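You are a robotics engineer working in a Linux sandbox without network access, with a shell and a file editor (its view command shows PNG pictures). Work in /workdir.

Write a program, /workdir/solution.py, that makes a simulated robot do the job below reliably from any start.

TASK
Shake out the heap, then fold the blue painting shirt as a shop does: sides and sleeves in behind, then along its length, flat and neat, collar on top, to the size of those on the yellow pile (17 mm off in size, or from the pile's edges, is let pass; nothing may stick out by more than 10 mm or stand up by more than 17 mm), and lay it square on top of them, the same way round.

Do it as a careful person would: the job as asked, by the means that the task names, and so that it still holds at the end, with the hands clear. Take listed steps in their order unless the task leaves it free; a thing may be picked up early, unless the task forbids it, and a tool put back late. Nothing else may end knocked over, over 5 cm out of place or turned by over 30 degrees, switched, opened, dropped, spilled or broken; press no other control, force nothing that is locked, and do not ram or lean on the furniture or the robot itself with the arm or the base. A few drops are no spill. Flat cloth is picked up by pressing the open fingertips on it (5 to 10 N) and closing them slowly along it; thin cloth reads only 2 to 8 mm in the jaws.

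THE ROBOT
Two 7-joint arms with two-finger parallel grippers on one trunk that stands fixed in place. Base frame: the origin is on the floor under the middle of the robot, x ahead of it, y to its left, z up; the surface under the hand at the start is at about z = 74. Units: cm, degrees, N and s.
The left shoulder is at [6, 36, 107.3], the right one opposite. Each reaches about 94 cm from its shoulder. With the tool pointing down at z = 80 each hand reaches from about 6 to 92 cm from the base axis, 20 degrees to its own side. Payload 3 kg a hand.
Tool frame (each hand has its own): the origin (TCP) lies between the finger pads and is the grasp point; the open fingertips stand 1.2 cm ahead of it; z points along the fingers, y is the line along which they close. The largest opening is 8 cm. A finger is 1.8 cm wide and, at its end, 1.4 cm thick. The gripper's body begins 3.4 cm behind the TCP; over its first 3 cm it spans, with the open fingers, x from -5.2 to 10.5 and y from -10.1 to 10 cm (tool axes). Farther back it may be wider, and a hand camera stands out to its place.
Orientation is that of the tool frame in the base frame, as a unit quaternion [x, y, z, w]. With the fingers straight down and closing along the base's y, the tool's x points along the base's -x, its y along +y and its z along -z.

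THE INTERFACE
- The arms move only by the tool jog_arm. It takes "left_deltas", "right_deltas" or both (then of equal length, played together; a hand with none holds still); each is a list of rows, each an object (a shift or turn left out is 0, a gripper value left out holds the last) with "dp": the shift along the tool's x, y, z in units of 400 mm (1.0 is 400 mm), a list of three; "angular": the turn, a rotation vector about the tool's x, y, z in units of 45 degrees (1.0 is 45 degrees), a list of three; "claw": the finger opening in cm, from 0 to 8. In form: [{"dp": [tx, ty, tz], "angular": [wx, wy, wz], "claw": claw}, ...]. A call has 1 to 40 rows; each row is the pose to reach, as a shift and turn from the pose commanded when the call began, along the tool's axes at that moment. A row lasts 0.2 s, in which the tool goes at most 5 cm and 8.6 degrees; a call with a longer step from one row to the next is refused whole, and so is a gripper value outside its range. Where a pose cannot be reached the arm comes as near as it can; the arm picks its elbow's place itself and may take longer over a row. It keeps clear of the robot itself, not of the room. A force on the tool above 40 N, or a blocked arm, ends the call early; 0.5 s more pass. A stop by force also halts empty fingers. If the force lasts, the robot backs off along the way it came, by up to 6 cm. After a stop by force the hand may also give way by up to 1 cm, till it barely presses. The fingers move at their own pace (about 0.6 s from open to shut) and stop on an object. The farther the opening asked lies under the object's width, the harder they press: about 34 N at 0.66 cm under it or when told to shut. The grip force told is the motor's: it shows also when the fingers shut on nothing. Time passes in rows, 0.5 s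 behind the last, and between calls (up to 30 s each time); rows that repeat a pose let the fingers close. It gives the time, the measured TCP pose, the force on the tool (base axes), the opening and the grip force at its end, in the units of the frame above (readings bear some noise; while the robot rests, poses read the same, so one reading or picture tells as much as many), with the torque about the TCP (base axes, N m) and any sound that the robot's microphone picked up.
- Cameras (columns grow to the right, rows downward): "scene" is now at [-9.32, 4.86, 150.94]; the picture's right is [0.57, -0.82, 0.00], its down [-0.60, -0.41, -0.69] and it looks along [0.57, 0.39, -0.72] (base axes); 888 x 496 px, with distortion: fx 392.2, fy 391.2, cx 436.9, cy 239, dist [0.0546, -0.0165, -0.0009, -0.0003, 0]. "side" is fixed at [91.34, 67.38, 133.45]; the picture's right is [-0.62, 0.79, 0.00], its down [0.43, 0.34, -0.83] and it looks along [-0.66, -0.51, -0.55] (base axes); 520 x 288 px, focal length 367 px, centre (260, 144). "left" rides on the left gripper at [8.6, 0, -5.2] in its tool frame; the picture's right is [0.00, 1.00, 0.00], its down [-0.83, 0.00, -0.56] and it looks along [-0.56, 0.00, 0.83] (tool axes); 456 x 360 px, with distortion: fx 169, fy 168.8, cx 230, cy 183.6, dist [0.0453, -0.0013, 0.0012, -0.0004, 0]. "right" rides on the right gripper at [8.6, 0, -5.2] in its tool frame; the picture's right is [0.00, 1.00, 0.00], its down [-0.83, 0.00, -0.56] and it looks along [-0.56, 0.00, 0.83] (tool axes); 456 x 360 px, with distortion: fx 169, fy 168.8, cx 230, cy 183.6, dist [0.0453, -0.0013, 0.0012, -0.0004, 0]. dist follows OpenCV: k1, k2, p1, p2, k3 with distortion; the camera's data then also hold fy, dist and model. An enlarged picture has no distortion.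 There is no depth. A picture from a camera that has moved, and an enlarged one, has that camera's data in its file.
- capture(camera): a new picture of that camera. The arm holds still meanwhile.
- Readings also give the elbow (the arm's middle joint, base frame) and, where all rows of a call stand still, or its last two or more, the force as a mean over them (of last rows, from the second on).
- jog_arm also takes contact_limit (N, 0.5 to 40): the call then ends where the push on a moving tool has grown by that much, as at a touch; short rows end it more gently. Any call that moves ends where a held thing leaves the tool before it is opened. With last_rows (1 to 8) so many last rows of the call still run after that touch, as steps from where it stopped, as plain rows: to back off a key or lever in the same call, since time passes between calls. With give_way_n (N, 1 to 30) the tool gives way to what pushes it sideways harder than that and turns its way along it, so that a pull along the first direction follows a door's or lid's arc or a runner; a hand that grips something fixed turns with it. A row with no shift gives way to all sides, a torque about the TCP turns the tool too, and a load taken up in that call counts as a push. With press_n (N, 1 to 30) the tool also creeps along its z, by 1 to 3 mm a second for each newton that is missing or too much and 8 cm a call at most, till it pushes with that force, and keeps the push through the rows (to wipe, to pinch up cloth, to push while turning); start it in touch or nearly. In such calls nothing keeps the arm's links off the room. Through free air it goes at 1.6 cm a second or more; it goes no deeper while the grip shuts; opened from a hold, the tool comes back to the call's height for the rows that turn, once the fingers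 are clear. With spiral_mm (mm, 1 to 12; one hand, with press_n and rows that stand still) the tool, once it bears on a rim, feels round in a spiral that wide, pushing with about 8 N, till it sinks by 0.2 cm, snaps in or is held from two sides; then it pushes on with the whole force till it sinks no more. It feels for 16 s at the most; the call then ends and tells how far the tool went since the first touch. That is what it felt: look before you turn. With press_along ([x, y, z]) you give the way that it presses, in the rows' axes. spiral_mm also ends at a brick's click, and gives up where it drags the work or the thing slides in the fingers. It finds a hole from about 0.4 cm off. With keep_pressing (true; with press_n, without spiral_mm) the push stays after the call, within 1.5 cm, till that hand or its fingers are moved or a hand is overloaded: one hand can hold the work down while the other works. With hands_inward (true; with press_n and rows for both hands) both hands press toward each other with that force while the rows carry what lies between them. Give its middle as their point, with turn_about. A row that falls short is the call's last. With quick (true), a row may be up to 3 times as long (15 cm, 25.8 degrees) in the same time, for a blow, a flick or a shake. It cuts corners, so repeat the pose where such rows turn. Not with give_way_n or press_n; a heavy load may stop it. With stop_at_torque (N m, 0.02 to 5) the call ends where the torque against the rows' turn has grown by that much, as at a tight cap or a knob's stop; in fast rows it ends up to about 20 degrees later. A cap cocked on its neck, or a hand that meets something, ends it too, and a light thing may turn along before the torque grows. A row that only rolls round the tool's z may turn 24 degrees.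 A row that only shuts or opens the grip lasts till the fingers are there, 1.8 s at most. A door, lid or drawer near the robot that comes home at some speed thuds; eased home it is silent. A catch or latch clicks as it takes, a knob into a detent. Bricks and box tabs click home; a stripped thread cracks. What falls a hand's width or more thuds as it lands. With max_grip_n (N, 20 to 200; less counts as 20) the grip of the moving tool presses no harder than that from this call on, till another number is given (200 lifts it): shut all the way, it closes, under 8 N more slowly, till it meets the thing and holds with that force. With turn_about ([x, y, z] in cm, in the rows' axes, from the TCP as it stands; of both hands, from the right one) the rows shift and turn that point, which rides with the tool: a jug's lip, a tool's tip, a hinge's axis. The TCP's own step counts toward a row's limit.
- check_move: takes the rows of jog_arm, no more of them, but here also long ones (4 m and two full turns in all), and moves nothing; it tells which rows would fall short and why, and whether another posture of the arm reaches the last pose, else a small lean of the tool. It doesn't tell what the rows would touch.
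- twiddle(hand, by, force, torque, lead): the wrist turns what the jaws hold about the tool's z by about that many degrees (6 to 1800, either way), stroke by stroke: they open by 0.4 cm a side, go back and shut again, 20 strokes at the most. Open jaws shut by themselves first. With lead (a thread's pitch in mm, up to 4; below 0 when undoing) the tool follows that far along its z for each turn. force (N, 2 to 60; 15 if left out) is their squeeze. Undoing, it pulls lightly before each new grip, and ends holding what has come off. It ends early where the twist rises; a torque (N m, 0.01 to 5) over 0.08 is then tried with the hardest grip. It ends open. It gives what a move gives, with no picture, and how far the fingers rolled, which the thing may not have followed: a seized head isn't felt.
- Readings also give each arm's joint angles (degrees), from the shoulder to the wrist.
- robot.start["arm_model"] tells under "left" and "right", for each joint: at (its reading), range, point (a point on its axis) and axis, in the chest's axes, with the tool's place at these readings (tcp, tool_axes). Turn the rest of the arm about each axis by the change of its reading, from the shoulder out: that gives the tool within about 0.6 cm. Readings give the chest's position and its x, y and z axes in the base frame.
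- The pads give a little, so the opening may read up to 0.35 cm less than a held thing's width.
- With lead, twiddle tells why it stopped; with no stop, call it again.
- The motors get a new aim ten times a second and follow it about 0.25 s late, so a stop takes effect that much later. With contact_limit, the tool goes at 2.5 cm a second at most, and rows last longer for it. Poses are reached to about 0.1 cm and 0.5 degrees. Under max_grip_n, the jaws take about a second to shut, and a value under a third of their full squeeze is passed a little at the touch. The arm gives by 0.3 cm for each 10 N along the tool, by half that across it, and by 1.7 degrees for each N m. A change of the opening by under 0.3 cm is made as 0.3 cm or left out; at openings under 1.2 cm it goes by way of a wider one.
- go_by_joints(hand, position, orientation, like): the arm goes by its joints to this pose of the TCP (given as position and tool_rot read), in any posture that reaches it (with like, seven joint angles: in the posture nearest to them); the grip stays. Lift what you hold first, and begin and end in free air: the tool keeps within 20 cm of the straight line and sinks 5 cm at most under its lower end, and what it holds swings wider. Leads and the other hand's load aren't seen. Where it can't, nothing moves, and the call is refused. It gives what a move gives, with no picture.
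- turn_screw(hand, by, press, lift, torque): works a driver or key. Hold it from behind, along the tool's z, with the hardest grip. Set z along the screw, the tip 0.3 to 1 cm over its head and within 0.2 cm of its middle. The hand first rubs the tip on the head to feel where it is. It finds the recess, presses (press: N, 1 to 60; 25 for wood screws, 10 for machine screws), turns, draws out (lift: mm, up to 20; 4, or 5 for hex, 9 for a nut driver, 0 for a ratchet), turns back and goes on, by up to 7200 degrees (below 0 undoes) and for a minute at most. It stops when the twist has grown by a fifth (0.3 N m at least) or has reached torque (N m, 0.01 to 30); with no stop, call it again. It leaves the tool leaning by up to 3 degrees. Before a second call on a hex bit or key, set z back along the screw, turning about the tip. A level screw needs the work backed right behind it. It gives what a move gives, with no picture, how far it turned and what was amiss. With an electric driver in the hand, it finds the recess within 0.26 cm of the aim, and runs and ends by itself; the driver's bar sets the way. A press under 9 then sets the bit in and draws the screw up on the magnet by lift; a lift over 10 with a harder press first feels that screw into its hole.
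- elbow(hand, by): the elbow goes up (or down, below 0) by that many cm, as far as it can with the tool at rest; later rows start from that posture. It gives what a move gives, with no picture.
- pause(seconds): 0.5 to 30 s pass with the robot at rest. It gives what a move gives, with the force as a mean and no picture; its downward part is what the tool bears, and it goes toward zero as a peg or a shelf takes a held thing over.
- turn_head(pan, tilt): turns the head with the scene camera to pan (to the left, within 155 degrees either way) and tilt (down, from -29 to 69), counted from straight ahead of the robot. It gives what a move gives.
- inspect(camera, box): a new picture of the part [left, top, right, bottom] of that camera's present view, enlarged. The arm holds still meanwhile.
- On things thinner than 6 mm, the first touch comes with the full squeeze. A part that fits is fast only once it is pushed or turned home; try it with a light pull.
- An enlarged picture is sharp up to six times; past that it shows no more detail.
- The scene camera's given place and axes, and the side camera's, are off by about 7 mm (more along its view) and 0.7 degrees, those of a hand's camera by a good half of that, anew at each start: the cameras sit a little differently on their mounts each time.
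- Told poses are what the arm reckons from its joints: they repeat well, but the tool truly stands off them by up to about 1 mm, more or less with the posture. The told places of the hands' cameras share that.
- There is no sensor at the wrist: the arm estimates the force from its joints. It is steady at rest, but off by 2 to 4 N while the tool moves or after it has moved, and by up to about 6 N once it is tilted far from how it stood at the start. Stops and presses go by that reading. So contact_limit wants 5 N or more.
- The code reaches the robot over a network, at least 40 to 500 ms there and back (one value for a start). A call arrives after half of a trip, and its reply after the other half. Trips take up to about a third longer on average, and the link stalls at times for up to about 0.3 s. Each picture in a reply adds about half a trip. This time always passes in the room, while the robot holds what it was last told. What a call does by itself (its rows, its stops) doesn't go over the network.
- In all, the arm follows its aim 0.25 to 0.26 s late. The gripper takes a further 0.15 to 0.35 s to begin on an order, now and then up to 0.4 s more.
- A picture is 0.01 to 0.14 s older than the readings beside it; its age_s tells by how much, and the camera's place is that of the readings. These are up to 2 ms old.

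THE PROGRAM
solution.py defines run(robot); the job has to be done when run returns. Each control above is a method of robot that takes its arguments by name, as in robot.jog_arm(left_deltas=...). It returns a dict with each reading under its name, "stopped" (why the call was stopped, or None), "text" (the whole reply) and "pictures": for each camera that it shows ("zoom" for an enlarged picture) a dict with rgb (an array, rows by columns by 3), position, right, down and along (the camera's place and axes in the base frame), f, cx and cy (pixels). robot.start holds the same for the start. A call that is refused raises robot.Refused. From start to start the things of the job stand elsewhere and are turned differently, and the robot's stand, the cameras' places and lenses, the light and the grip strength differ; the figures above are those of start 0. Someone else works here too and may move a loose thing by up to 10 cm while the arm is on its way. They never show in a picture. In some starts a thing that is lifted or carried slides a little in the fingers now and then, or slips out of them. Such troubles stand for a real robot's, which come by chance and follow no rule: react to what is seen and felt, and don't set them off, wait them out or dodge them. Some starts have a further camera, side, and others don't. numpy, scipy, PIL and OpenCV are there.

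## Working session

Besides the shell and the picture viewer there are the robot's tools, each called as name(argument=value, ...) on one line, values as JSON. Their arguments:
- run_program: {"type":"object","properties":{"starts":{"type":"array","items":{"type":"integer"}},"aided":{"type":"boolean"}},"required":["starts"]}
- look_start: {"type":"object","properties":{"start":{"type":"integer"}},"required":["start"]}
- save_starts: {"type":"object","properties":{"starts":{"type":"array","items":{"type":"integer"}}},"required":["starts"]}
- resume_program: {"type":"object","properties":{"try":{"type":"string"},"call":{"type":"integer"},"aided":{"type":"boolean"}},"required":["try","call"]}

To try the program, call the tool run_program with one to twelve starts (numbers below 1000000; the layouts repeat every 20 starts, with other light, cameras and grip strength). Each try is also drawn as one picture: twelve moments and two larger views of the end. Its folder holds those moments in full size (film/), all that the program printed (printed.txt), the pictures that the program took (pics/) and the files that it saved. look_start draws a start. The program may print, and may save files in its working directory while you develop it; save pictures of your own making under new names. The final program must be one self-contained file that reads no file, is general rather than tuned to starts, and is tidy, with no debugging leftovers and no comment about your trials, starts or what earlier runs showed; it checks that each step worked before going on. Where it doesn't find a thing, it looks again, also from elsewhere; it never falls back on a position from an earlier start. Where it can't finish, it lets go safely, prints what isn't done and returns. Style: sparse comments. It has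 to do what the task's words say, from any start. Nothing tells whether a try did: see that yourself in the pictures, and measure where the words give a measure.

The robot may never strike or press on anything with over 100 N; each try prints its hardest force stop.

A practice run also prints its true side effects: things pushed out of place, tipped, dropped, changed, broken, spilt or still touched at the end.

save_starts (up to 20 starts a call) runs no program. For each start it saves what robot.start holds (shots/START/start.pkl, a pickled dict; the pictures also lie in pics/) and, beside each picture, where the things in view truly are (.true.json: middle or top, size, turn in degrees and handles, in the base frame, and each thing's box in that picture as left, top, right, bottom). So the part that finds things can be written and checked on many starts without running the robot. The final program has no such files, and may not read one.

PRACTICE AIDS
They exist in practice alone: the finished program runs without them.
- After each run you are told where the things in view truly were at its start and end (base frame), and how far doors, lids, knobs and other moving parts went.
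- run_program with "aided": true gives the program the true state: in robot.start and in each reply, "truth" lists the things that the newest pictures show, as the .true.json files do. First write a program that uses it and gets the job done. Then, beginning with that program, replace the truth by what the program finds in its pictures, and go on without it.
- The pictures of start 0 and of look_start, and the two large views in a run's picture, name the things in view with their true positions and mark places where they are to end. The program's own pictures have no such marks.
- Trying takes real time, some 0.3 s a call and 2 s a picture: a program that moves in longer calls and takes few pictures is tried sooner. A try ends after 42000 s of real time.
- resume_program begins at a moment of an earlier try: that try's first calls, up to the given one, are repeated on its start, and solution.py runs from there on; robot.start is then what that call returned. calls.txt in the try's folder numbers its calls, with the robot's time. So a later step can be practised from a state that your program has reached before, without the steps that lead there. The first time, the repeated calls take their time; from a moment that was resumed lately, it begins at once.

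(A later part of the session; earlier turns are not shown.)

```bash
cd /workdir/src; ls; wc -l a_head.py b_vision.py c_motion.py d_job.py z_dev.py y_all.py; cat build.sh; cat a_head.py
```

```text
a_head.py
b_vision.py
build.sh
c_motion.py
d_job.py
ed.py
faces.py
faces2.py
fin.py
keep.sh
lg.sh
mock2.py
mock3.py
pol.py
seq.py
t1.py
t10.py
t11.py
t2.py
t3.py
t4.py
t5.py
t6.py
t7.py
t8.py
t9.py
tc.py
tf.py
tr.py
tv.py
v.py
y_all.py
y_back.py
y_e.py
y_pat.py
y_pin.py
y_place.py
y_res.py
y_t.py
z.py
z_dev.py
   64 a_head.py
  245 b_vision.py
  179 c_motion.py
  586 d_job.py
   82 z_dev.py
   71 y_all.py
 1227 total
#!/bin/bash
cd /workdir/src; cat a_head.py b_vision.py c_motion.py d_job.py "$@" > /workdir/solution.py
cat a_head.py b_vision.py c_motion.py d_job.py > /tmp/clean.py
"""Shakes out the blue shirt, folds it like the yellow ones and lays it on their pile.

Lengths are in cm and angles in degrees, in the base frame. A hand's pose is the array
[x, y, z, yaw, lean_x, lean_y, opening]: at yaw 0 the fingers close along y and the camera is
toward -x; the lean points where the fingers point, and its length is their tilt.
"""
from contextlib import suppress
from functools import cached_property
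from itertools import cycle, product

import cv2
import numpy as np
from scipy import ndimage as ndi
from scipy.spatial.transform import Rotation

TABLE = 74.0
TIME_LIMIT = 1200
TIME_TO_REFOLD = 400
HANDS = ('left', 'right')
SHOULDER = {'left': np.array([6, 36, 107.3]), 'right': np.array([6, -36, 107.3])}
DOWN = Rotation.from_quat([0, 1, 0, 0])
HAND_CAMERA = np.array([8.6, 0, -5.2])
HAND_HULL = np.array([[10.4, 2, -3.9], [10.4, -2, -3.9], [3, 10, -3.7], [3, -10, -3.7],
                      [-3, 10, -3.7], [-3, -10, -3.7], [-5.2, 0, -3.4]])
ELBOW_UP = [0, 0, 0, 120, 0, 60, 0]
PARK = np.array([60., -28, 100, 20, 0, 0, 8])
WORK_AREA = np.array([60., 42])
SPREAD = 2.3  # by this much the folded strip widens when it is lifted and laid again
CELL = 0.2
GRID = np.stack(np.meshgrid(np.arange(24, 104, CELL), np.arange(-24, 92, CELL), indexing='ij'), -1)


class Setback(Exception):
    """A step did not come out as planned."""


class Miss(Setback):
    """A pinch caught nothing."""


def unit(angle):
    return np.array([np.cos(np.radians(angle)), np.sin(np.radians(angle))])


def axes_of(angle):
    return np.array([unit(angle), unit(angle + 90)])


def heading(vector):
    return np.degrees(np.arctan2(vector[1], vector[0]))


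def near(angle, middle, period=360):
    return (angle - middle + period / 2) % period - period / 2 + middle


def norm(vector):
    return np.linalg.norm(vector, axis=-1)


def peak(points, score):
    return points[np.argmax(score)]
```

```bash
cd /workdir/src; cat d_job.py
```

```text
# ---------------------------------------------------------------- the job

class Job:
    def __init__(self, robot):
        self.robot = robot
        self.arms = Arms(robot)
        self.camera_error = np.zeros(2)
        self.front = self.pile = None
        self.setbacks = self.restarts = 0
        self.guesses = cycle((0, -40, 40))

    # ---- room around the hands

    def surface(self, point, margin=0.0):
        return self.pile.top if self.pile and self.pile.distance(point) < margin else TABLE

    def clearance(self, pose):
        return min(point[2] - self.surface(point, 0.3) for point in pose[:3] + attitude(pose).apply(HAND_HULL))

    def has_footing(self, pose):
        """Whether both fingers come down beside the pile, or both on it."""
        half = (pose[6] / 2 + 0.7) * unit(pose[3] + 90)
        gaps = [self.pile.distance(fingertips(pose) + side * half) for side in (-1, 1)]
        return min(gaps) > 1.3 or max(gaps) < 0

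    def carry(self, hand, point, height, yaw, lean=(0, 0)):
        """A pose for the closed hand, leaning as far as reach needs and high enough to touch nothing."""
        for extra in range(0, 70, 3):
            pose = tips_at(point, height, yaw, lean + extra * unit(outward(hand, point)))
            if stretch(hand, pose) < 70.2:
                break
        return shifted(pose, up=max(0, 0.5 - self.clearance(pose)))

    def grips(self, hand, point, yaw, opening, tilt=0, twists=(0, -15, 15, -30, 30)):
        """Poses that pinch at a point, best first; the hand tilts only about the line it closes along."""
        found = []
        for twist in twists:
            for limit, lean in product((70.7, 71.4), sorted(range(-34, 28), key=lambda lean: abs(lean - tilt))):
                pose = tips_at(point, self.surface(point) + 0.3, yaw + twist, lean * unit(yaw + twist), opening)
                if stretch(hand, pose) < limit and self.clearance(pose) > 0 and self.has_footing(pose):
                    found.append((abs(twist) + abs(lean - tilt) + 15 * limit, pose))
                    break
        return [pose for _, pose in sorted(found, key=lambda option: option[0])]

    def descend(self, plans, gap=0.7):
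        """Brings the open hands down on the grips of the first plan that is in reach; returns its rest."""
        for grips, rest in plans:
            low = {hand: pose - np.r_[attitude(pose).apply([0, 0, gap]), 0, 0, 0, 0] for hand, pose in grips.items()}
            # The right hand gets under the left forearm before that comes down.
            high = {hand: shifted(pose, up=24 if hand == 'left' and len(low) > 1 else 7) for hand, pose in low.items()}
            for hand, pose in high.items():
                while stretch(hand, pose) > 71:
                    pose[:2] -= unit(outward(hand, pose))
            if self.arms.reaches([high, low, grips, *rest]):
                self.arms.move(high, low)
                return rest
        raise Setback('the hands cannot reach the next grip')

    def withdraw(self):
        """Takes the empty hands up and out of each other's way."""
        left, right = (self.arms.pose[hand] for hand in HANDS)
        key = {'left': shifted(left, up=max(0, 96 - left[2]), opening=8)}
        if norm(right[:3] - PARK[:3]) > 3:
            key['right'] = shifted(right, (PARK[:2] - right[:2]) / 4, max(0, 88 - right[2]), 8)
        while stretch('left', key['left']) > 70.5:
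            key['left'][:2] -= unit(outward('left', left))
        return key

    # ---- looking

    def look(self, point, height=48, yaw=0):
        """An enlarged picture by the left hand from above a point, with the right hand parked."""
        pose = np.r_[point, TABLE + height, yaw, -19 * unit(yaw), 8].astype(float)
        pose[:3] -= attitude(pose).apply(HAND_CAMERA)
        while stretch('left', pose) > 70:
            pose[:2] -= 0.5 * unit(outward('left', pose))
        self.arms.move(self.withdraw(), {'left': pose, 'right': PARK}, exact=False)
        self.arms.settle('right', PARK)
        self.arms.settle('left', pose)
        return self.corrected(self.robot.inspect(camera='left', box=[88, 8, 372, 232])['pictures']['zoom'])

    def corrected(self, picture):
        shift = self.camera_error @ [picture['right'], picture['down']]
        return dict(picture, position=np.asarray(picture['position']) + shift)

    def survey(self):
        """Finds the table's edge, the offset of the hand camera and the pile."""
        self.robot.turn_head(pan=28, tilt=40)
        turned, straight = (self.look(WORK_AREA - (3, 0), yaw=yaw) for yaw in (-180, 0))
        heaps = [find_cloth(picture, 'blue', find_table_front(straight), TABLE + 2) for picture in (turned, straight)]
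        if all(heaps) and norm(heaps[0].centre - heaps[1].centre) < 2.5:
            error = (heaps[0].centre - heaps[1].centre) / 2
            self.camera_error = np.linalg.solve(np.array([straight['right'], straight['down']])[:, :2].T, error)
        self.front = find_table_front(self.corrected(straight))
        self.see_pile()

    def see_pile(self):
        top = self.pile.top if self.pile else TABLE + 4
        centre = self.pile.centre if self.pile else None
        for _ in range(3):
            if centre is None:
                centre = self.search('yellow', top)
            picture = self.look(centre, 36)
            shape = find_cloth(picture, 'yellow', self.front, top - 2)
            centre = shape and shape.centre
            if shape and not shape.cut_off:
                top = self.pile.top if self.pile else self.feel_height(centre)
                self.pile = Pile(find_cloth(picture, 'yellow', self.front, top - 2) or shape, top)
                return
        raise Setback('the yellow pile is not in view')

    def feel_height(self, point):
        above = shifted(self.carry('left', point, TABLE + 10, 0), opening=3)
        self.arms.move({'left': above})
        with suppress(Setback):
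            self.arms.jog({'left': [shifted(above, up=-down) for down in np.arange(0.3, 9.5, 0.3)]}, contact_limit=7)
        return TABLE + 10 - (above[2] - self.arms.pose['left'][2])

    def search(self, colour, height=TABLE + 0.3):
        """The rough place of a cloth from wide pictures, taken from elsewhere if need be."""
        for point in (None, WORK_AREA - (0, 25), WORK_AREA + (5, 20)):
            if point is not None:
                self.look(point)
            for camera in ('left', 'scene'):
                shape = find_cloth(self.robot.capture(camera=camera)['pictures'][camera], colour, self.front, height)
                if shape:
                    return (shape.points.min(0) + shape.points.max(0)) / 2
        raise Setback(f'the {colour} cloth is not in view')

    def see_shirt(self, point=WORK_AREA):
        for _ in range(3):
            picture = self.look(point)
            shirt = find_cloth(picture, 'blue', self.front)
            if shirt and not shirt.cut_off:
                break
            point = self.search('blue')
        if not shirt:
            raise Setback('the blue shirt is not in view')
        if self.pile_moved(picture, 4):
            with suppress(Setback):
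                self.see_pile()
        if self.pile.distance(shirt.centre) < 0:
            return find_cloth(picture, 'blue', self.front, self.pile.top + 1.5) or shirt
        return shirt

    def pile_moved(self, picture, margin):
        yellow = find_cloth(picture, 'yellow', self.front, self.pile.top - 2, least=25)
        return yellow and max(map(self.pile.distance, yellow.outline)) > margin

    # ---- shaking out

    def tip_grips(self, hand, shirt, tip, period=180):
        """Grips across a tip of the cloth; after a setback they lie deeper and are turned."""
        inward = heading(shirt.points[norm(shirt.points - tip) < 5].mean(0) - tip)
        point = tip + (1.5 + 0.7 * min(self.setbacks, 3)) * unit(inward)
        yaw = near(inward - 90 + 35 * (self.setbacks % 2), easy_yaw(hand, point), period)
        # Close to the shoulder an upright hand would be in line with the forearm.
        tilt = np.clip(2.5 * (43 - norm(point - SHOULDER[hand][:2])), 0, 22)
        tilt *= -np.sign(unit(yaw) @ unit(outward(hand, point)))
        return self.grips(hand, point, yaw, 3.5, tilt, (0, -25, 25, -50, 50, -80, 80))

    def near_spot(self, inset, gap):
        """A place by the table's edge, as near to the right arm as the pile allows."""
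        spot = np.array([self.front + inset, 23])
        while min(self.pile.distance(spot + (along, 0)) for along in (0, 6, 12)) < gap:
            spot[1] += 0.5
        return spot

    def trail(self, shirt, tip):
        """Shakes the shirt by one tip and drags it out, with that tip ending near the right arm."""
        grips = [grip for period in (360, 180) for grip in self.tip_grips('left', shirt, tip, period)[:4]]
        self.descend((({'left': grip}, []) for grip in grips), gap=1.6)
        self.arms.pinch(['left'], 9, wait=6)
        start, end = np.array([self.front + 23, 72]), self.near_spot(7, 7)
        self.arms.move({'left': shifted(self.arms.pose['left'], up=20)}, {'left': tips_at(start, TABLE + 56, 0)},
                       holding=['left'])
        self.arms.shake(['left'], 12, 3)
        self.arms.move(*({'left': tips_at(start + (end - start) * part, TABLE + height, 0, (-lean, 0)), 'step': 4}
                         for part, height, lean in ((0.03, 50, 0), (0.5, 23, 5), (1, 2, 16))), holding=['left'])
        self.arms.release(['left'])

    def spread(self, shirt, *ends):
        """Shakes the shirt by two ends, pulled straight, and drags it down; returns where the ends lie."""
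        def hold(point, height, way, slack=0):
            return {'right': self.carry('right', point, TABLE + height, 55, 12 * unit(55)),
                    'left': self.carry('left', point + (span - slack) * unit(way), TABLE + height, 0), 'step': 4.4}

        rights, lefts = (self.tip_grips(hand, shirt, end) for hand, end in zip(('right', 'left'), ends))
        self.descend(({'right': right, 'left': left}, []) for right, left in product(rights[:3], lefts[:2]))
        self.arms.pinch(HANDS, 9)
        span = norm(fingertips(self.arms.pose['left']) - fingertips(self.arms.pose['right']))
        way, end = heading(ends[1] - ends[0]), self.near_spot(5.5, 4)
        self.arms.move(hold(ends[0] + (0, 2), 13, way), hold(end + (20, -4), 43, 80), holding=HANDS)
        span = self.arms.pull_taut(50)
        self.arms.shake(HANDS, 12, 2)
        # The long drag unrolls edges that have curled under.
        self.arms.move(hold(end + (35, -8), 33, 78), hold(end + (30, -7), 17, 79), hold(end + (14, -2), 7, 84, 0.5),
                       hold(end + (3, 0), 2.5, 89, 1), hold(end, 2, 90, 2.5), holding=HANDS)
        self.arms.release(HANDS)
        return end, end + (0, span)

    def free_rim(self, shirt):
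        """The points of the outline where there is a level place to pinch."""
        gaps = np.array([self.pile.distance(point) for point in shirt.outline])
        return shirt.outline[(shirt.outline[:, 0] > self.front + 0.8) & ((gaps > 3) | (gaps < -1.5))]

    def next_tips(self, shirt, collar, laid):
        """One tip to trail the shirt by, or two to spread it by.

        The aim is the wearer's left sleeve in the right hand and the opposite hem corner in the left:
        laid down from there, the collar lies face up and in reach of both hands.
        """
        points = self.free_rim(shirt)
        if self.setbacks > 1 or not len(points):
            inside = shirt.points[norm(shirt.points - shirt.centre) < 3 * (self.setbacks + 1)]
            return [peak(inside, inside @ unit(137 * self.setbacks)) if len(inside) else shirt.points[0]]
        in_reach = norm(points - SHOULDER['right'][:2]) < 82
        if collar:
            up, across = collar.local(shirt.outline).T
            sleeve = peak(shirt.outline, across * (-1 if collar.face_up else 1) - 0.4 * np.abs(up + 13))
            if 19 < norm(sleeve - collar.middle) < 32:
                index = np.argmin(norm(points - sleeve))
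                sleeve = points[index]
                corner = peak(points, norm(points - sleeve) * (norm(points - collar.middle) > 32))
                wide = in_reach[index] and corner[1] > sleeve[1] + 25 and norm(corner - sleeve) > 38
                return [sleeve, corner] if wide else [sleeve]
        if laid:
            right = peak(points, -norm(points - laid[0] + (0, 6)))
            corner, other = (peak(points, points @ unit(way)) for way in (40, -40))
            by_sleeves = abs(norm(corner - other) - 30) < 3.5 and abs(heading(corner - other) - 90) < 18
            if not by_sleeves or other[0] < laid[0][0] + 14 or laid[2] > 1:
                return [peak(points, points @ unit(next(self.guesses)) - 0.6 * shirt.bulk(points))]
            return [peak(points, -norm(points - laid[1] - (0, 6)))] if shirt.face_up() else [right, corner]
        apart = norm(points[:, None] - points) * in_reach[:, None] * (points[:, None, 1] < points[:, 1] - 15)
        if apart.max() > 33:
            return list(points[list(np.unravel_index(apart.argmax(), apart.shape))])
        return [peak(points, 0.3 * norm(points - shirt.centre) - shirt.bulk(points))]

    def is_folded(self, shirt):
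        return self.pile.distance(shirt.centre) < 0 or shirt.is_oblong() and shirt.face_up()

    def unfold(self, shirt):
        """Shakes a folded shirt out from the corner of its collar, then from the sleeve that this brings out."""
        facing = self.pile.facing if self.pile.distance(shirt.centre) < 0 else 4
        self.trail(shirt, shirt.rim(shirt.centre + 4.5 * unit(facing - 90), unit(facing)))
        shirt = self.see_shirt()
        tips = self.next_tips(shirt, None, None)
        if len(tips) == 2:
            self.spread(shirt, *tips)
            shirt = self.see_shirt()
            self.trail(shirt, shirt.farthest(unit(-40)))

    # ---- laying out by the shoulders

    def shoulder_hold(self, span, point, height, way, apart=8):
        return {'right': self.carry('right', point, TABLE + height, way, apart * unit(way)),
                'left': self.carry('left', point + span * unit(way), TABLE + height, way - 180, -apart * unit(way))}

    def shoulder_plans(self, collar, most):
        if not collar or not collar.face_up or abs(near(collar.facing, -25) + 25) > 65:
            return []
        if min(map(len, collar.shoulders)) * Shape.STEP < 4:
            return []
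        right, left, span = collar.holds(most)
        way = near(heading(left - right), 90)
        high = np.array([self.front + 19.5, 49 - span])
        rest = [self.shoulder_hold(span, right, 8, way + np.clip(82 - way, -15, 15)),
                self.shoulder_hold(span, (right + high) / 2, 27, (way + 2 * 82) / 3),
                self.shoulder_hold(span, high, 47, 82)]
        return [({'right': r, 'left': l}, rest) for tilt in (6, 18)
                for r in self.grips('right', right, way, 4, tilt)[:3]
                for l in self.grips('left', left, way - 180, 4, tilt)[:1]]
< truncated lines 273-314 >
...      laid, lays, tugged = None, 0, False
        while self.in_time():
            shirt = self.see_shirt(WORK_AREA - (0, 4 * bool(lays)))
            collar = find_collar(shirt, 16 if lays else 7)
            if collar and lays and shirt.face_up():
                collar.face_up = True
            flat = lays > 0 and self.lies_flat(shirt, collar)
            if flat and shirt.points[:, 0].min() > self.front + 1:
                return
            smooth = flat and (tugged or self.is_smooth(shirt, collar))
            # At first the right shoulder lies in pleats, and is clear only next to the collar.
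            most = 9 if lays else 4.3
            try:
                if not lays and self.setbacks < 4 and self.is_folded(shirt):
                    laid = self.unfold(shirt)
                elif lays < (2 if smooth else 4) and self.setbacks < 2 and self.shoulder_plans(collar, most):
                    self.lay_by_shoulders(collar, most, far=lays > 0 and collar.holds(most)[2] > 19)
                    laid, lays = None, lays + 1
                elif smooth and collar.middle[0] < self.front + 50 and self.setbacks < 4:
                    self.tug(collar)
                    tugged = True
                else:
                    self.restarts += lays > 0
                    tips, lays, tugged = self.next_tips(shirt, collar, laid), 0, False
                    if len(tips) == 2:
                        laid = *self.spread(shirt, *tips), laid[2] + 1 if laid else 1
                    else:
                        laid = self.trail(shirt, *tips)
                self.setbacks = 0
            except Setback as setback:
                self.recover(setback)
        raise Setback('the shirt could not be laid out')

    def tug(self, collar):
        """Draws the shirt by its neck until the hem is on the table."""
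        point = collar.back - 1.5 * unit(collar.facing)
        distance = max(self.front + 2 * self.pile.length + 1.5 - collar.middle[0], 4)
        self.descend(({'left': grip}, []) for grip in self.grips('left', point, -90, 4))
        self.arms.pinch(['left'], 9)
        self.arms.move(*(dict(left=self.carry('left', point + (distance * part, 0), TABLE + height, -90), step=2.5)
                         for part, height in ((0.2, 1.5), (0.8, 1.5), (1, 0.7))), holding=['left'])
        self.arms.release(['left'], rise=6)

    # ---- folding

    def fold_behind(self, shirt, line, twin, side, heights, swings, goal=None):
        """Lifts the shirt along a line from hem to shoulder and lays it again with the outer part under it.

        The line is pulled to the length of its twin on the other side, which draws a pleat out of it.
        """
        way = heading(line[1] - line[0])
        along, inward = unit(way), unit(way - 90 * side)
        hem, shoulder = (shirt.rim(np.mean(line, axis=0), sign * along) - 1.5 * sign * along for sign in (-1, 1))
        length = norm(shoulder - hem)
        pleat = np.clip(norm(shirt.rim(twin, along) - shirt.rim(twin, -along)) - 3.5 - length, 0, 4)
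        end, end_way = goal or (hem - 0.8 * inward, way)
        back, heights, swings = unit(end_way - 90 * side), np.array(heights), np.array(swings)

        def hold(point, way, lifts, swings, tension, twist, lean, roll=0):
            span = length + pleat + tension
            right = point + (2.2 + swings[0]) * back
            left = point + span * unit(way) + (1.7 + swings[1]) * back
            left += (right - left) * (1 - span / np.hypot(norm(left - right), lifts[1] - lifts[0]))
            return {'right': self.carry('right', right, TABLE + lifts[0], way + twist,
                                        lean * unit(way + twist) + roll * back),
                    'left': self.carry('left', left, TABLE + lifts[1], way)}

        def plans():
            rights = self.grips('right', hem, way, 5, 8, (0, 15, 30))[:3]
            lefts = self.grips('left', shoulder, way, 4, 0, (0, -15))[:1]
            for right, left, roll in product(rights, lefts, (15, 15 - 30 * side)):
                hand = right[3] - way, norm(right[4:6])
                yield {'right': right, 'left': left}, [
                    hold(hem, way, (3, 3), (0.5, 0.5), 0.4 - pleat, *hand),
                    hold((hem + end) / 2, (way + end_way) / 2, 0.75 * heights, swings / 2, 0.9, *hand),
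                    hold(end, end_way, heights, swings, 1.1, *hand, roll),
                    dict(hold(end, end_way, (4, 5), (6, 7), 1.1, *hand, roll), step=3),
                    dict(hold(end, end_way, (1.3, 1.4), (0.3, 0.3), 1.1, *hand), step=2),
                    hold(end, end_way, (1.2, 1.3), (0, 0), 0.2, *hand)]

        rest = self.descend(plans())
        self.arms.pinch(HANDS, 10, creep=inward)
        self.arms.move(*rest, holding=HANDS)
        self.arms.release(HANDS, -2.7 * back, 3.5)

    def strip_site(self):
        """Hem corner and direction for the first folded edge: clear of the pile, and near the right arm."""
        pile, sites = self.pile, []
        for way, y in product(range(0, 16, 2), np.arange(20, 32, 0.25)):
            along, across = unit(way), unit(way + 90)
            corner = np.array([self.front + 2.2 + pile.width * along[1], y])
            if min(pile.distance(corner + a * along) - 1.8 * (16 < a < 26) for a in range(0, 46, 2)) > 1.3:
                hem, middle = (norm(corner + a * along + b * across - SHOULDER['right'][:2])
                               for a, b in ((2, pile.width - 1.5), (pile.length - 2, 2)))
                sites.append((max(hem - 3, middle), way, corner))
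        if not sites:
            raise Setback('there is no room beside the pile')
        _, way, corner = min(sites, key=lambda site: site[0])
        return corner, way

    def fold_first_side(self):
        """Folds the right side behind; returns the hem corner and direction of the folded edge."""
        shirt = self.see_shirt(WORK_AREA - (0, 4))
        collar = find_collar(shirt, 20)
        if not collar:
            raise Setback('the collar does not lie flat')
        width = self.pile.width - SPREAD
        way = heading(collar.middle - shirt.centre)
        corners = [shirt.farthest(unit(way + turn)) for turn in (135, -135)]
        hem = np.mean(corners, axis=0)
        if norm(corners[0] - corners[1]) < 1.4 * self.pile.width or norm(collar.middle - hem) < 1.75 * self.pile.length:
            raise Setback('the hem does not lie flat')
        aside = (width / 2 - 0.3) * unit(heading(collar.middle - hem) - 90)
        corner, site = self.strip_site()
        self.fold_behind(shirt, [hem + aside, collar.middle + aside], (hem + collar.middle) / 2 - aside, -1,
                         (14, 23), (18, 25), (corner + 1.5 * unit(site), site))
        return corner, site

    def fold_second_side(self, corner, site):
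        """Folds the left side behind; returns the middle and direction of the strip."""
        shirt = self.see_shirt(corner + 23 * unit(site) + 12 * unit(site + 90))
        width = self.pile.width - SPREAD
        point, facing = shirt.side(site - 90)
        along, across = unit(facing + 90), -unit(facing)
        if np.percentile((shirt.points - point) @ across, 0.2) < -1:
            raise Setback('the first side is not folded in')
        point = point + along * ((shirt.centre - point) @ along)
        line = [point - 20 * along + (width + 0.2) * across, point + 20 * along + (width - 0.2) * across]
        self.fold_behind(shirt, line, point + 1.5 * across, 1, (13, 18), (13, 15))
        return point + width / 2 * across, facing + 90

    def measure_strip(self, middle, way):
        """The middle of the line for the last fold, the strip's direction and width there, and its bend."""
        shirt = self.see_shirt(middle)
        (a, facing_a), (b, facing_b) = shirt.side(way - 90), shirt.side(way + 90)
        way = (facing_a + facing_b) / 2
        along, across = unit(way), unit(way + 90)
        local = (shirt.outline - (a + b) / 2) @ axes_of(way).T
        if not -3.3 < np.ptp(local[:, 1]) - self.pile.width < 0.8:
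            raise Setback('the sides are not folded to the size of the pile')
        middle = (a + b) / 2 + (local[:, 0].max() - self.pile.length - 0.6) * along
        a, b = shirt.rim(middle, -across), shirt.rim(middle, across)
        middle = (a + b) / 2
        top = shirt.points[(shirt.points - middle) @ along > self.pile.length / 2]
        return middle, way, norm(b - a), np.clip(heading(top.mean(0) - middle) - way, -4, 4)

    def lay_on_pile(self, middle, way):
        """Lifts the strip by its middle and lays it on the pile with the lower half under the collar's half."""
        self.see_pile()
        middle, way, width, bend = self.measure_strip(middle, way)
        pile, reach = self.pile, width / 2 - 4.2
        fold, facing = pile.at(-pile.length / 2, -0.2), pile.facing - bend
        ahead = unit(facing)

        def hold(point, height, way, right, twist, lean, apart):
            across = unit(way + 90)
            return {'right': self.carry('right', point - (right + 0.2) * across, height, way + 90 + twist,
                                        apart[0] * across + lean * unit(way)),
                    'left': self.carry('left', point + (reach + 0.2) * across, height, way - 90,
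                                       -apart[1] * across + lean * unit(way))}

        def plans():
            rights = [(offset, grip) for offset in reach + np.arange(3) for grip in self.grips(
                'right', middle - offset * unit(way + 90), way + 90, 7.2, 15, (0, -10, -20, -35, 15))[:2]]
            for (offset, right), (lean, last) in product(rights, ((25, 35), (25, 22), (15, 10))):
                twist, tilt = right[3] - way - 90, norm(right[4:6])
                apart = (tilt, np.clip(34 - tilt, 8, 24))
                rest = [hold(middle, TABLE + 5, way, offset, twist, 0, apart),
                        hold(middle, pile.top + 25, way, offset, twist, lean / 2, (17, 17))]
                for place, height, tip, step in ((pile.length, 25, lean, 4), (pile.length + 1.3, 21, lean, 3),
                                                 (pile.length / 2 - 3, 6.5, lean, 3), (3, 1.1, last, 2)):
                    key = hold(fold + place * ahead, pile.top + height, facing, offset, twist / 2, tip, (17, 17))
                    rest.append(dict(key, step=step))
                for left in self.grips('left', middle + reach * unit(way + 90), way - 90, 7.2, apart[1])[:1]:
                    yield {'right': right, 'left': left}, rest

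        rest = self.descend(plans())
        self.arms.pinch(HANDS, 10)
        self.arms.move(*rest[:3], holding=HANDS)
        self.arms.move(*rest[3:], holding=HANDS)
        held = dict(self.arms.pose)
        self.arms.move(*({hand: shifted(held[hand], -back * ahead, up, 3) for hand in HANDS}
                         for back, up in ((0, 0.5), (1.5, 1), (3, 2), (4, 9))))

    def pat(self, places, across):
        """Presses the ridges of the folded shirt down, along one side and back along the other."""
        keys = []
        for place in [(along, across) for along in places] + [(along, -across) for along in places[::-1]]:
            pose = self.carry('left', self.pile.at(*place), self.pile.top + 0.9, self.pile.facing)
            keys += [{'left': shifted(pose, up=up, opening=3)} for up in (4, 0, 0, 4)]
        self.arms.move({'left': shifted(keys[0]['left'], up=5)}, *keys)

    def check_result(self, slack=0.0):
        pile = self.pile
        picture = self.look(pile.centre, 36)
        shirt = find_cloth(picture, 'blue', self.front, pile.top + 1.5)
        if not shirt or not shirt.face_up() or self.pile_moved(picture, 2):
            raise Setback('the shirt does not lie face up on the pile')
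        points = (GRID[ndi.binary_opening(shirt.plain)] - pile.centre) @ axes_of(pile.facing).T
        beyond = np.array([points.max(0), -points.min(0)]) - (pile.length / 2, pile.width / 2)
        if np.abs(beyond).max() > 1.5 + slack or np.abs(beyond.sum(0)).max() > 1.6 + slack:
            raise Setback('the folded shirt does not match the pile')
        if largest_step(points) > 1 + slack:
            raise Setback('a layer sticks out of the folded shirt')

    # ---- the whole

    def put_down(self, held):
        """Lowers what the hands hold on the free part of the table."""
        pose = dict(self.arms.pose)
        way = np.array([52, 27 if 'right' in held else 45]) - pose[held[-1]][:2]
        aside = {'left': np.array([55., 66, 105, 0, 0, 0, 8]), 'right': PARK}
        free = {hand: key for hand, key in self.withdraw().items() if hand not in held}
        raised = {hand: shifted(pose[hand], up=3) for hand in held}
        self.arms.move({**free, **raised}, {**aside, **raised},
                       *({hand: self.carry(hand, pose[hand][:2] + way * part, TABLE + height, pose[hand][3])
                          for hand in held} for part, height in ((0.4, 48), (1, 44), (1, 8))), exact=False)

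    def let_go(self):
        held = [hand for hand in HANDS if self.arms.holds(hand)]
        if any(self.arms.pose[hand][2] > self.surface(self.arms.pose[hand]) + 6 for hand in held):
            with suppress(Setback):
                self.put_down(held)
        low = [hand for hand, pose in self.arms.pose.items() if pose[6] == 0 or pose[2] < self.surface(pose, 5) + 6]
        with suppress(Setback):
            self.arms.release(low)

    def in_time(self, needed=0):
        return self.arms.state['time_s'] + needed < TIME_LIMIT and self.setbacks < 12

    def recover(self, setback):
        print(f'Trying again, as {setback}.')
        self.setbacks += 1
        self.let_go()

    def insist(self, step, *arguments):
        """Takes a step anew if its pinch misses."""
        for _ in range(2):
            try:
                return step(*arguments)
            except Miss as miss:
                self.recover(miss)
        return step(*arguments)

    def work(self):
        while True:
            try:
                self.lay_out()
                edge = self.insist(self.fold_first_side)
                strip = self.insist(self.fold_second_side, *edge)
                self.insist(self.lay_on_pile, *strip)
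                self.check_result(slack=0.7)
                self.pat((6, 2, -2, -8), 5.3)
                self.pat((4, 0, -5), -4.4)
                return self.check_result()
            except Setback as setback:
                if not self.in_time(TIME_TO_REFOLD):
                    raise
                self.recover(setback)
                self.setbacks = min(self.setbacks, 1)


def run(robot):
    job = Job(robot)
    try:
        job.survey()
        job.work()
        print('The folded shirt lies on the pile.')
    except (Setback, robot.Refused) as trouble:
        print(f'Not done: {trouble}.')
        job.let_go()
        with suppress(Setback):
            job.arms.move(job.withdraw())
```

```bash
cd /workdir/src; cat c_motion.py; cat z_dev.py y_all.py
```

```text
# ---------------------------------------------------------------- moving

def attitude(pose):
    yaw, lean_x, lean_y = np.radians(pose[3:6])
    return Rotation.from_rotvec([lean_y, -lean_x, 0]) * Rotation.from_rotvec([0, 0, yaw]) * DOWN


def tips_at(point, height, yaw, lean=(0, 0), opening=0.0):
    """The pose that has the fingertips around a point, with their lowest edge at this height."""
    pose = np.r_[point, 0, yaw, lean, opening].astype(float)
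    axes = attitude(pose).as_matrix()
    pose[:2] -= 0.9 * axes[:2, 2]
    pose[2] = height + np.abs(axes[2]) @ (0.9, opening / 2 + 1.4, 1.2)
    return pose


def fingertips(pose):
    return pose[:2] + 0.9 * attitude(pose).apply([0, 0, 1])[:2]


def shifted(pose, way=(0, 0), up=0.0, opening=None):
    pose = pose + np.r_[way, up, 0, 0, 0, 0]
    if opening is not None:
        pose[6] = opening
    return pose


def stretch(hand, pose):
    """Distance from shoulder to wrist; the arm is straight at about 71.7."""
    axis = attitude(pose).apply([0, 0, 1])
    arm = pose[:3] - 21 * axis - SHOULDER[hand]
    return np.hypot(norm(arm - (arm @ axis) * axis) - 8.8, arm @ axis)


def outward(hand, point):
    return heading(point[:2] - SHOULDER[hand][:2])


def easy_yaw(hand, point):
    """The yaw in the middle of the wrist's range."""
    return outward(hand, point) + (30 if hand == 'right' else -30)


def turn_between(a, b):
    return abs(b[3] - a[3]) + norm(b[4:6] - a[4:6])


class Arms:
    """Moves the hands in step through keys: dicts of a pose per hand and, if wanted, a 'step' per row."""

    def __init__(self, robot):
        self.robot = robot
        self.pose = {hand: np.r_[np.zeros(6), robot.start[hand + '_grip_width']] for hand in HANDS}
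        self.read(robot.start)

    def read(self, reply):
        self.state = reply
        for hand in HANDS:
            turn = Rotation.from_quat(reply[hand + '_tool_rot'])
            axis = turn.apply([0, 0, 1])
            lean = np.degrees(np.arctan2(norm(axis[:2]), -axis[2])) * unit(heading(axis))
            yaw = -(attitude(np.r_[0, 0, 0, 0, lean]).inv() * turn).as_rotvec(degrees=True)[2]
            old = self.pose[hand]
            self.pose[hand] = np.r_[reply[hand + '_position'], near(yaw, old[3]), lean, old[6]]

    def grip(self, hand):
        return self.state[hand + '_grip_width']

    def holds(self, hand):
        return self.pose[hand][6] == 0 and self.grip(hand) > 0.08

    def trace(self, keys, coarse=False):
        paths = {hand: [self.pose[hand]] for hand in HANDS if any(hand in key for key in keys)}
        for key in keys if paths else ():
            step, turn = (30, 45) if coarse else (key.get('step', 4.6), 8.4)
            legs = [(path, key.get(hand, path[-1])) for hand, path in paths.items()]
            count = max(int(max(norm(end[:3] - path[-1][:3]) / step, turn_between(path[-1], end) / turn)) + 1
                        for path, end in legs)
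            for path, end in legs:
                leg = np.linspace(path[-1], end, count + 1)[1:]
                leg[:, 6] = end[6]
                path.extend(leg)
        return {hand: path[1:] for hand, path in paths.items()}

    def rows(self, paths):
        calls = {}
        for hand, path in paths.items():
            start = self.pose[hand]
            back, opening, turn = attitude(start).inv(), start[6], np.zeros(3)
            rows = calls[hand + '_deltas'] = []
            for pose in path:
                short = (back * attitude(pose)).as_rotvec(degrees=True)
                turn = min(short, short * (1 - 360 / max(norm(short), 1e-6)), key=lambda way: norm(way - turn))
                rows.append({'dp': (back.apply(pose[:3] - start[:3]) / 40).tolist(), 'angular': (turn / 45).tolist()})
                if pose[6] != opening:
                    opening = rows[-1]['claw'] = float(pose[6])
        return calls

    def reaches(self, keys):
        paths = {hand: path[:40] for hand, path in self.trace(keys, coarse=True).items()}
        return 'every row is in reach' in self.robot.check_move(**self.rows(paths))['text']

    def jog(self, paths, **options):
        try:
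            reply = self.robot.jog_arm(**self.rows(paths), **options)
        except self.robot.Refused as refusal:
            raise Setback(f'a move was refused: {refusal}') from refusal
        for hand, path in paths.items():
            self.pose[hand] = path[-1]
        self.read(reply)
        if reply['stopped']:
            raise Setback(f"a move was stopped: {reply['stopped']}")

    def move(self, *keys, holding=(), exact=True):
        paths = self.trace(keys)
        while any(paths.values()):
            count = max(1, min(sum(turn_between(self.pose[hand], pose) < 165 for pose in path[:40])
                               for hand, path in paths.items()))
            self.jog({hand: path[:count] for hand, path in paths.items()})
            for hand, path in paths.items():
                if exact and norm(self.pose[hand][:3] - path[count - 1][:3]) > 1.5:
                    raise Setback(f'the {hand} hand fell short')
            paths = {hand: path[count:] for hand, path in paths.items()}
        self.check(holding)

    def check(self, hands):
        for hand in hands:
            if not self.holds(hand):
                raise Setback(f'the {hand} hand has no hold of the cloth')

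    def shake(self, hands, depth, times):
        paths = {hand: [shifted(self.pose[hand], up=-depth), self.pose[hand]] * times + [self.pose[hand]] * 2
                 for hand in hands}
        self.jog(paths, quick=True)
        self.check(hands)

    def pull_taut(self, most):
        """Moves the left hand away from the right one until the cloth pulls; returns their distance."""
        apart = fingertips(self.pose['left']) - fingertips(self.pose['right'])
        way, start = unit(heading(apart)), self.pose['left']
        path = [shifted(start, way * more) for more in np.arange(0.5, most - norm(apart), 0.5)[:40]]
        if path:
            with suppress(Setback):
                self.jog({'left': path}, contact_limit=5)
        self.check(HANDS)
        return norm(fingertips(self.pose['left']) - fingertips(self.pose['right'])) - 1

    def pinch(self, hands, force, creep=np.zeros(2), wait=1):
        """Presses the open fingertips on the cloth and, after some rows, shuts them; creep keeps one in place."""
        count = int((max(self.pose[hand][6] for hand in hands) - 1.2) / 0.5)
        paths = {}
        for hand in hands:
            pose = self.pose[hand]
            openings = [*[pose[6]] * wait, *np.linspace(pose[6], 1.2, count + 1), 0]
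            paths[hand] = [shifted(pose, creep * (pose[6] - max(opening, 0.6)) / 2, 0, opening) for opening in openings]
        self.jog(paths, press_n=force)
        if not all(map(self.holds, hands)):
            raise Miss('a pinch caught nothing')

    def release(self, hands, sweep=np.zeros(2), opening=4.0, rise=8):
        """Opens, strokes the pinched ridge flat and rises."""
        low = {}
        for hand in hands:
            pose = self.pose[hand]
            low[hand] = shifted(pose, up=abs(attitude(pose).as_matrix()[2, 1]) * opening / 2, opening=opening)
        self.move(low, *({hand: shifted(low[hand], sweep * part, up) for hand in hands}
                         for part, up in ((0.5, 0), (1, 0), (1, rise))))

    def settle(self, hand, pose):
        """Goes to a pose by the joints if the arm has not got there, or only in a twisted posture."""
        joints = self.state[hand + '_joint angles']
        if abs(joints[2]) > 60 or abs(joints[4]) > 90 or norm(self.pose[hand][:3] - pose[:3]) > 1.5:
            with suppress(self.robot.Refused):
                reply = self.robot.go_by_joints(hand=hand, position=pose[:3].tolist(), like=ELBOW_UP,
                                                orientation=attitude(pose).as_quat().tolist())
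                self.pose[hand] = pose
                self.read(reply)




# ================================================================ dev epilogue
import sys as _sys, time as _time, pickle as _pickle, traceback as _tb
_T0 = _time.time()
_plain_run = run


def _where():
    f, names = _sys._getframe(2), []
    while f:
        if f.f_code.co_name not in ('run', 'work', 'jog', 'move', '<genexpr>', '<listcomp>', 'call', '<module>', 'stage', 'reaches', 'insist', 'lay_out') and f.f_globals is globals():
            names.append(f.f_code.co_name)
        f = f.f_back
    return '/'.join(names[::-1])


class Logged:
    def __init__(self, robot):
        self.r, self.start, self.Refused, self.n = robot, robot.start, robot.Refused, 0

    def __getattr__(self, name):
        def call(**kw):
            tag = _where()
            reply = getattr(self.r, name)(**kw)
            self.n += 1
            if name == 'check_move':
                if 'every row' not in reply['text']:
                    print(f'  #{self.n} CHECK {tag}: ' + reply['text'].replace('\n', ' ')[:260])
                return reply
            if name in ('capture', 'inspect'):
                print(f'  #{self.n} {name} {kw.get("camera")} {tag}')
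                for t in reply.get('truth') or []:
                    if 'blue painting' in t['name']:
                        print('     truth', *(f'{k}={t.get(k)}'.replace(' ', '') for k in ('corners', 'own_corners', 'neck', 'top_z')))
                        break
                return reply
            s = f'#{self.n} t={reply["time_s"]:.1f} r={_time.time() - _T0:.0f} {tag if name == "jog_arm" else name}'
            for h in HANDS:
                s += ' | %s %s w%.2f F%s q%s' % (h[0], np.round(reply[h + '_position'], 1).tolist(), reply[h + '_grip_width'],
                                                 np.round(reply[h + '_contact_force']).astype(int).tolist(),
                                                 np.round(reply[h + '_joint angles']).astype(int)[[2, 4, 5]].tolist())
            print(s.replace(', ', ','), reply['stopped'] or '', flush=True)
            for where, cameras in SNAP.items():
                if name == 'jog_arm' and tag.endswith(where):
                    for camera in cameras:
                        self.r.capture(camera=camera)
                        self.n += 1
                        print(f'  #{self.n} snap {camera}')
            return reply
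        return call


def run(robot):
    try:
        stage(Logged(robot))
    except Exception:
        print(_tb.format_exc())


def sideviews(job):
    """Low oblique views of the finished pile."""
    pile = job.pile
    for way in (pile.facing - 90, pile.facing):
        target = np.r_[pile.centre, pile.top]
        for yaw in (way,):
            pose = np.r_[0, 0, 0, yaw, 35 * unit(yaw), 8].astype(float)
            axes = attitude(pose)
            pose[:3] = target - 30 * axes.apply([-0.56, 0, 0.83]) - axes.apply(HAND_CAMERA)
            pose[2] = max(pose[2], pile.top + 9)
            key = {'left': pose}
            if job.arms.reaches([key]):
                job.arms.move(key, exact=False)
                job.robot.inspect(camera='left', box=[128, 90, 332, 250])


def stereo(job, centre, top):
    for side in (-1, 1):
        pose = np.r_[centre + (1, 6 * side), top + 30, 0, -15, 0, 8].astype(float)
        pose[:3] -= attitude(pose).apply(HAND_CAMERA)
        job.arms.move(job.withdraw(), {'left': pose, 'right': PARK}, exact=False)
        job.robot.inspect(camera='left', box=[125 - 32 * side, 35, 335 - 32 * side, 205])

SNAP = {'spread/shake': ['scene'], 'lay_by_shoulders/shake': ['scene'], 'lay_on_pile': ['scene']}
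TIME_LIMIT = 780
FORCE = [1]
_find_collar = find_collar


def find_collar(shape, misfit):
    best = _find_collar(shape, misfit)
    loose = _find_collar(shape, 30)
    print('   area %.0f' % (shape.mask.sum() * CELL ** 2), 'spots', count_spots(shape.plain), 'collar', best and round(best.misfit, 1), 'loose',
          loose and (round(loose.misfit, 1), bool(loose.face_up), [len(s) / 4 for s in loose.shoulders], np.round(loose.middle).tolist(), round(loose.facing)))
    return best


_check_result, _pat, _largest_step = Job.check_result, Job.pat, largest_step


def check_result(self):
    pile = self.pile
    shirt = find_cloth(self.look(pile.centre, 36), 'blue', self.front, pile.top + 1.5)
    if shirt:
        points = (GRID[ndi.binary_opening(shirt.plain)] - pile.centre) @ axes_of(pile.facing).T
        print('   beyond', (np.array([points.max(0), -points.min(0)]) - (pile.length / 2, pile.width / 2)).round(1).tolist(), 'step %.1f' % largest_step(points))


def pat(self, places, across):
    if across < 0:
        check_result(self)
    _pat(self, places, across)


def final_check(self, slack=0):
    check_result(self)
    _check_result(self, slack)
    if not slack:
        print('   beyond: accepted')
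        if FORCE:
            FORCE.pop()
            stereo(self, self.pile.centre, self.pile.top + 2)
            raise Setback('this is a forced refold')


Job.check_result, Job.pat = final_check, pat


def stage(robot):
    global Job
    plain = Job
    jobs = []
    Job = lambda robot: jobs.append(plain(robot)) or jobs[0]
    _plain_run(robot)
    job = jobs[0]
    p = job.pile
    print('front', job.front, 'err', job.camera_error, 'pile', p.centre, p.facing, p.length, p.width, p.top)
    if p.distance(job.arms.pose['left']) < 12:
        stereo(job, p.centre, p.top + 2)


_is_smooth = Job.is_smooth


def is_smooth(self, shirt, collar):
    creases = shirt.creases()
    local = collar.local(creases[creases[:, 0] > self.front + 1])
    print('   creases %.0f' % (((np.abs(local[:, 1]) < 12.5) & (norm(local) > 8.5)).sum() * CELL ** 2))
    return _is_smooth(self, shirt, collar)


Job.is_smooth = is_smooth
SNAP = {'lay_on_pile': ['scene']}
```

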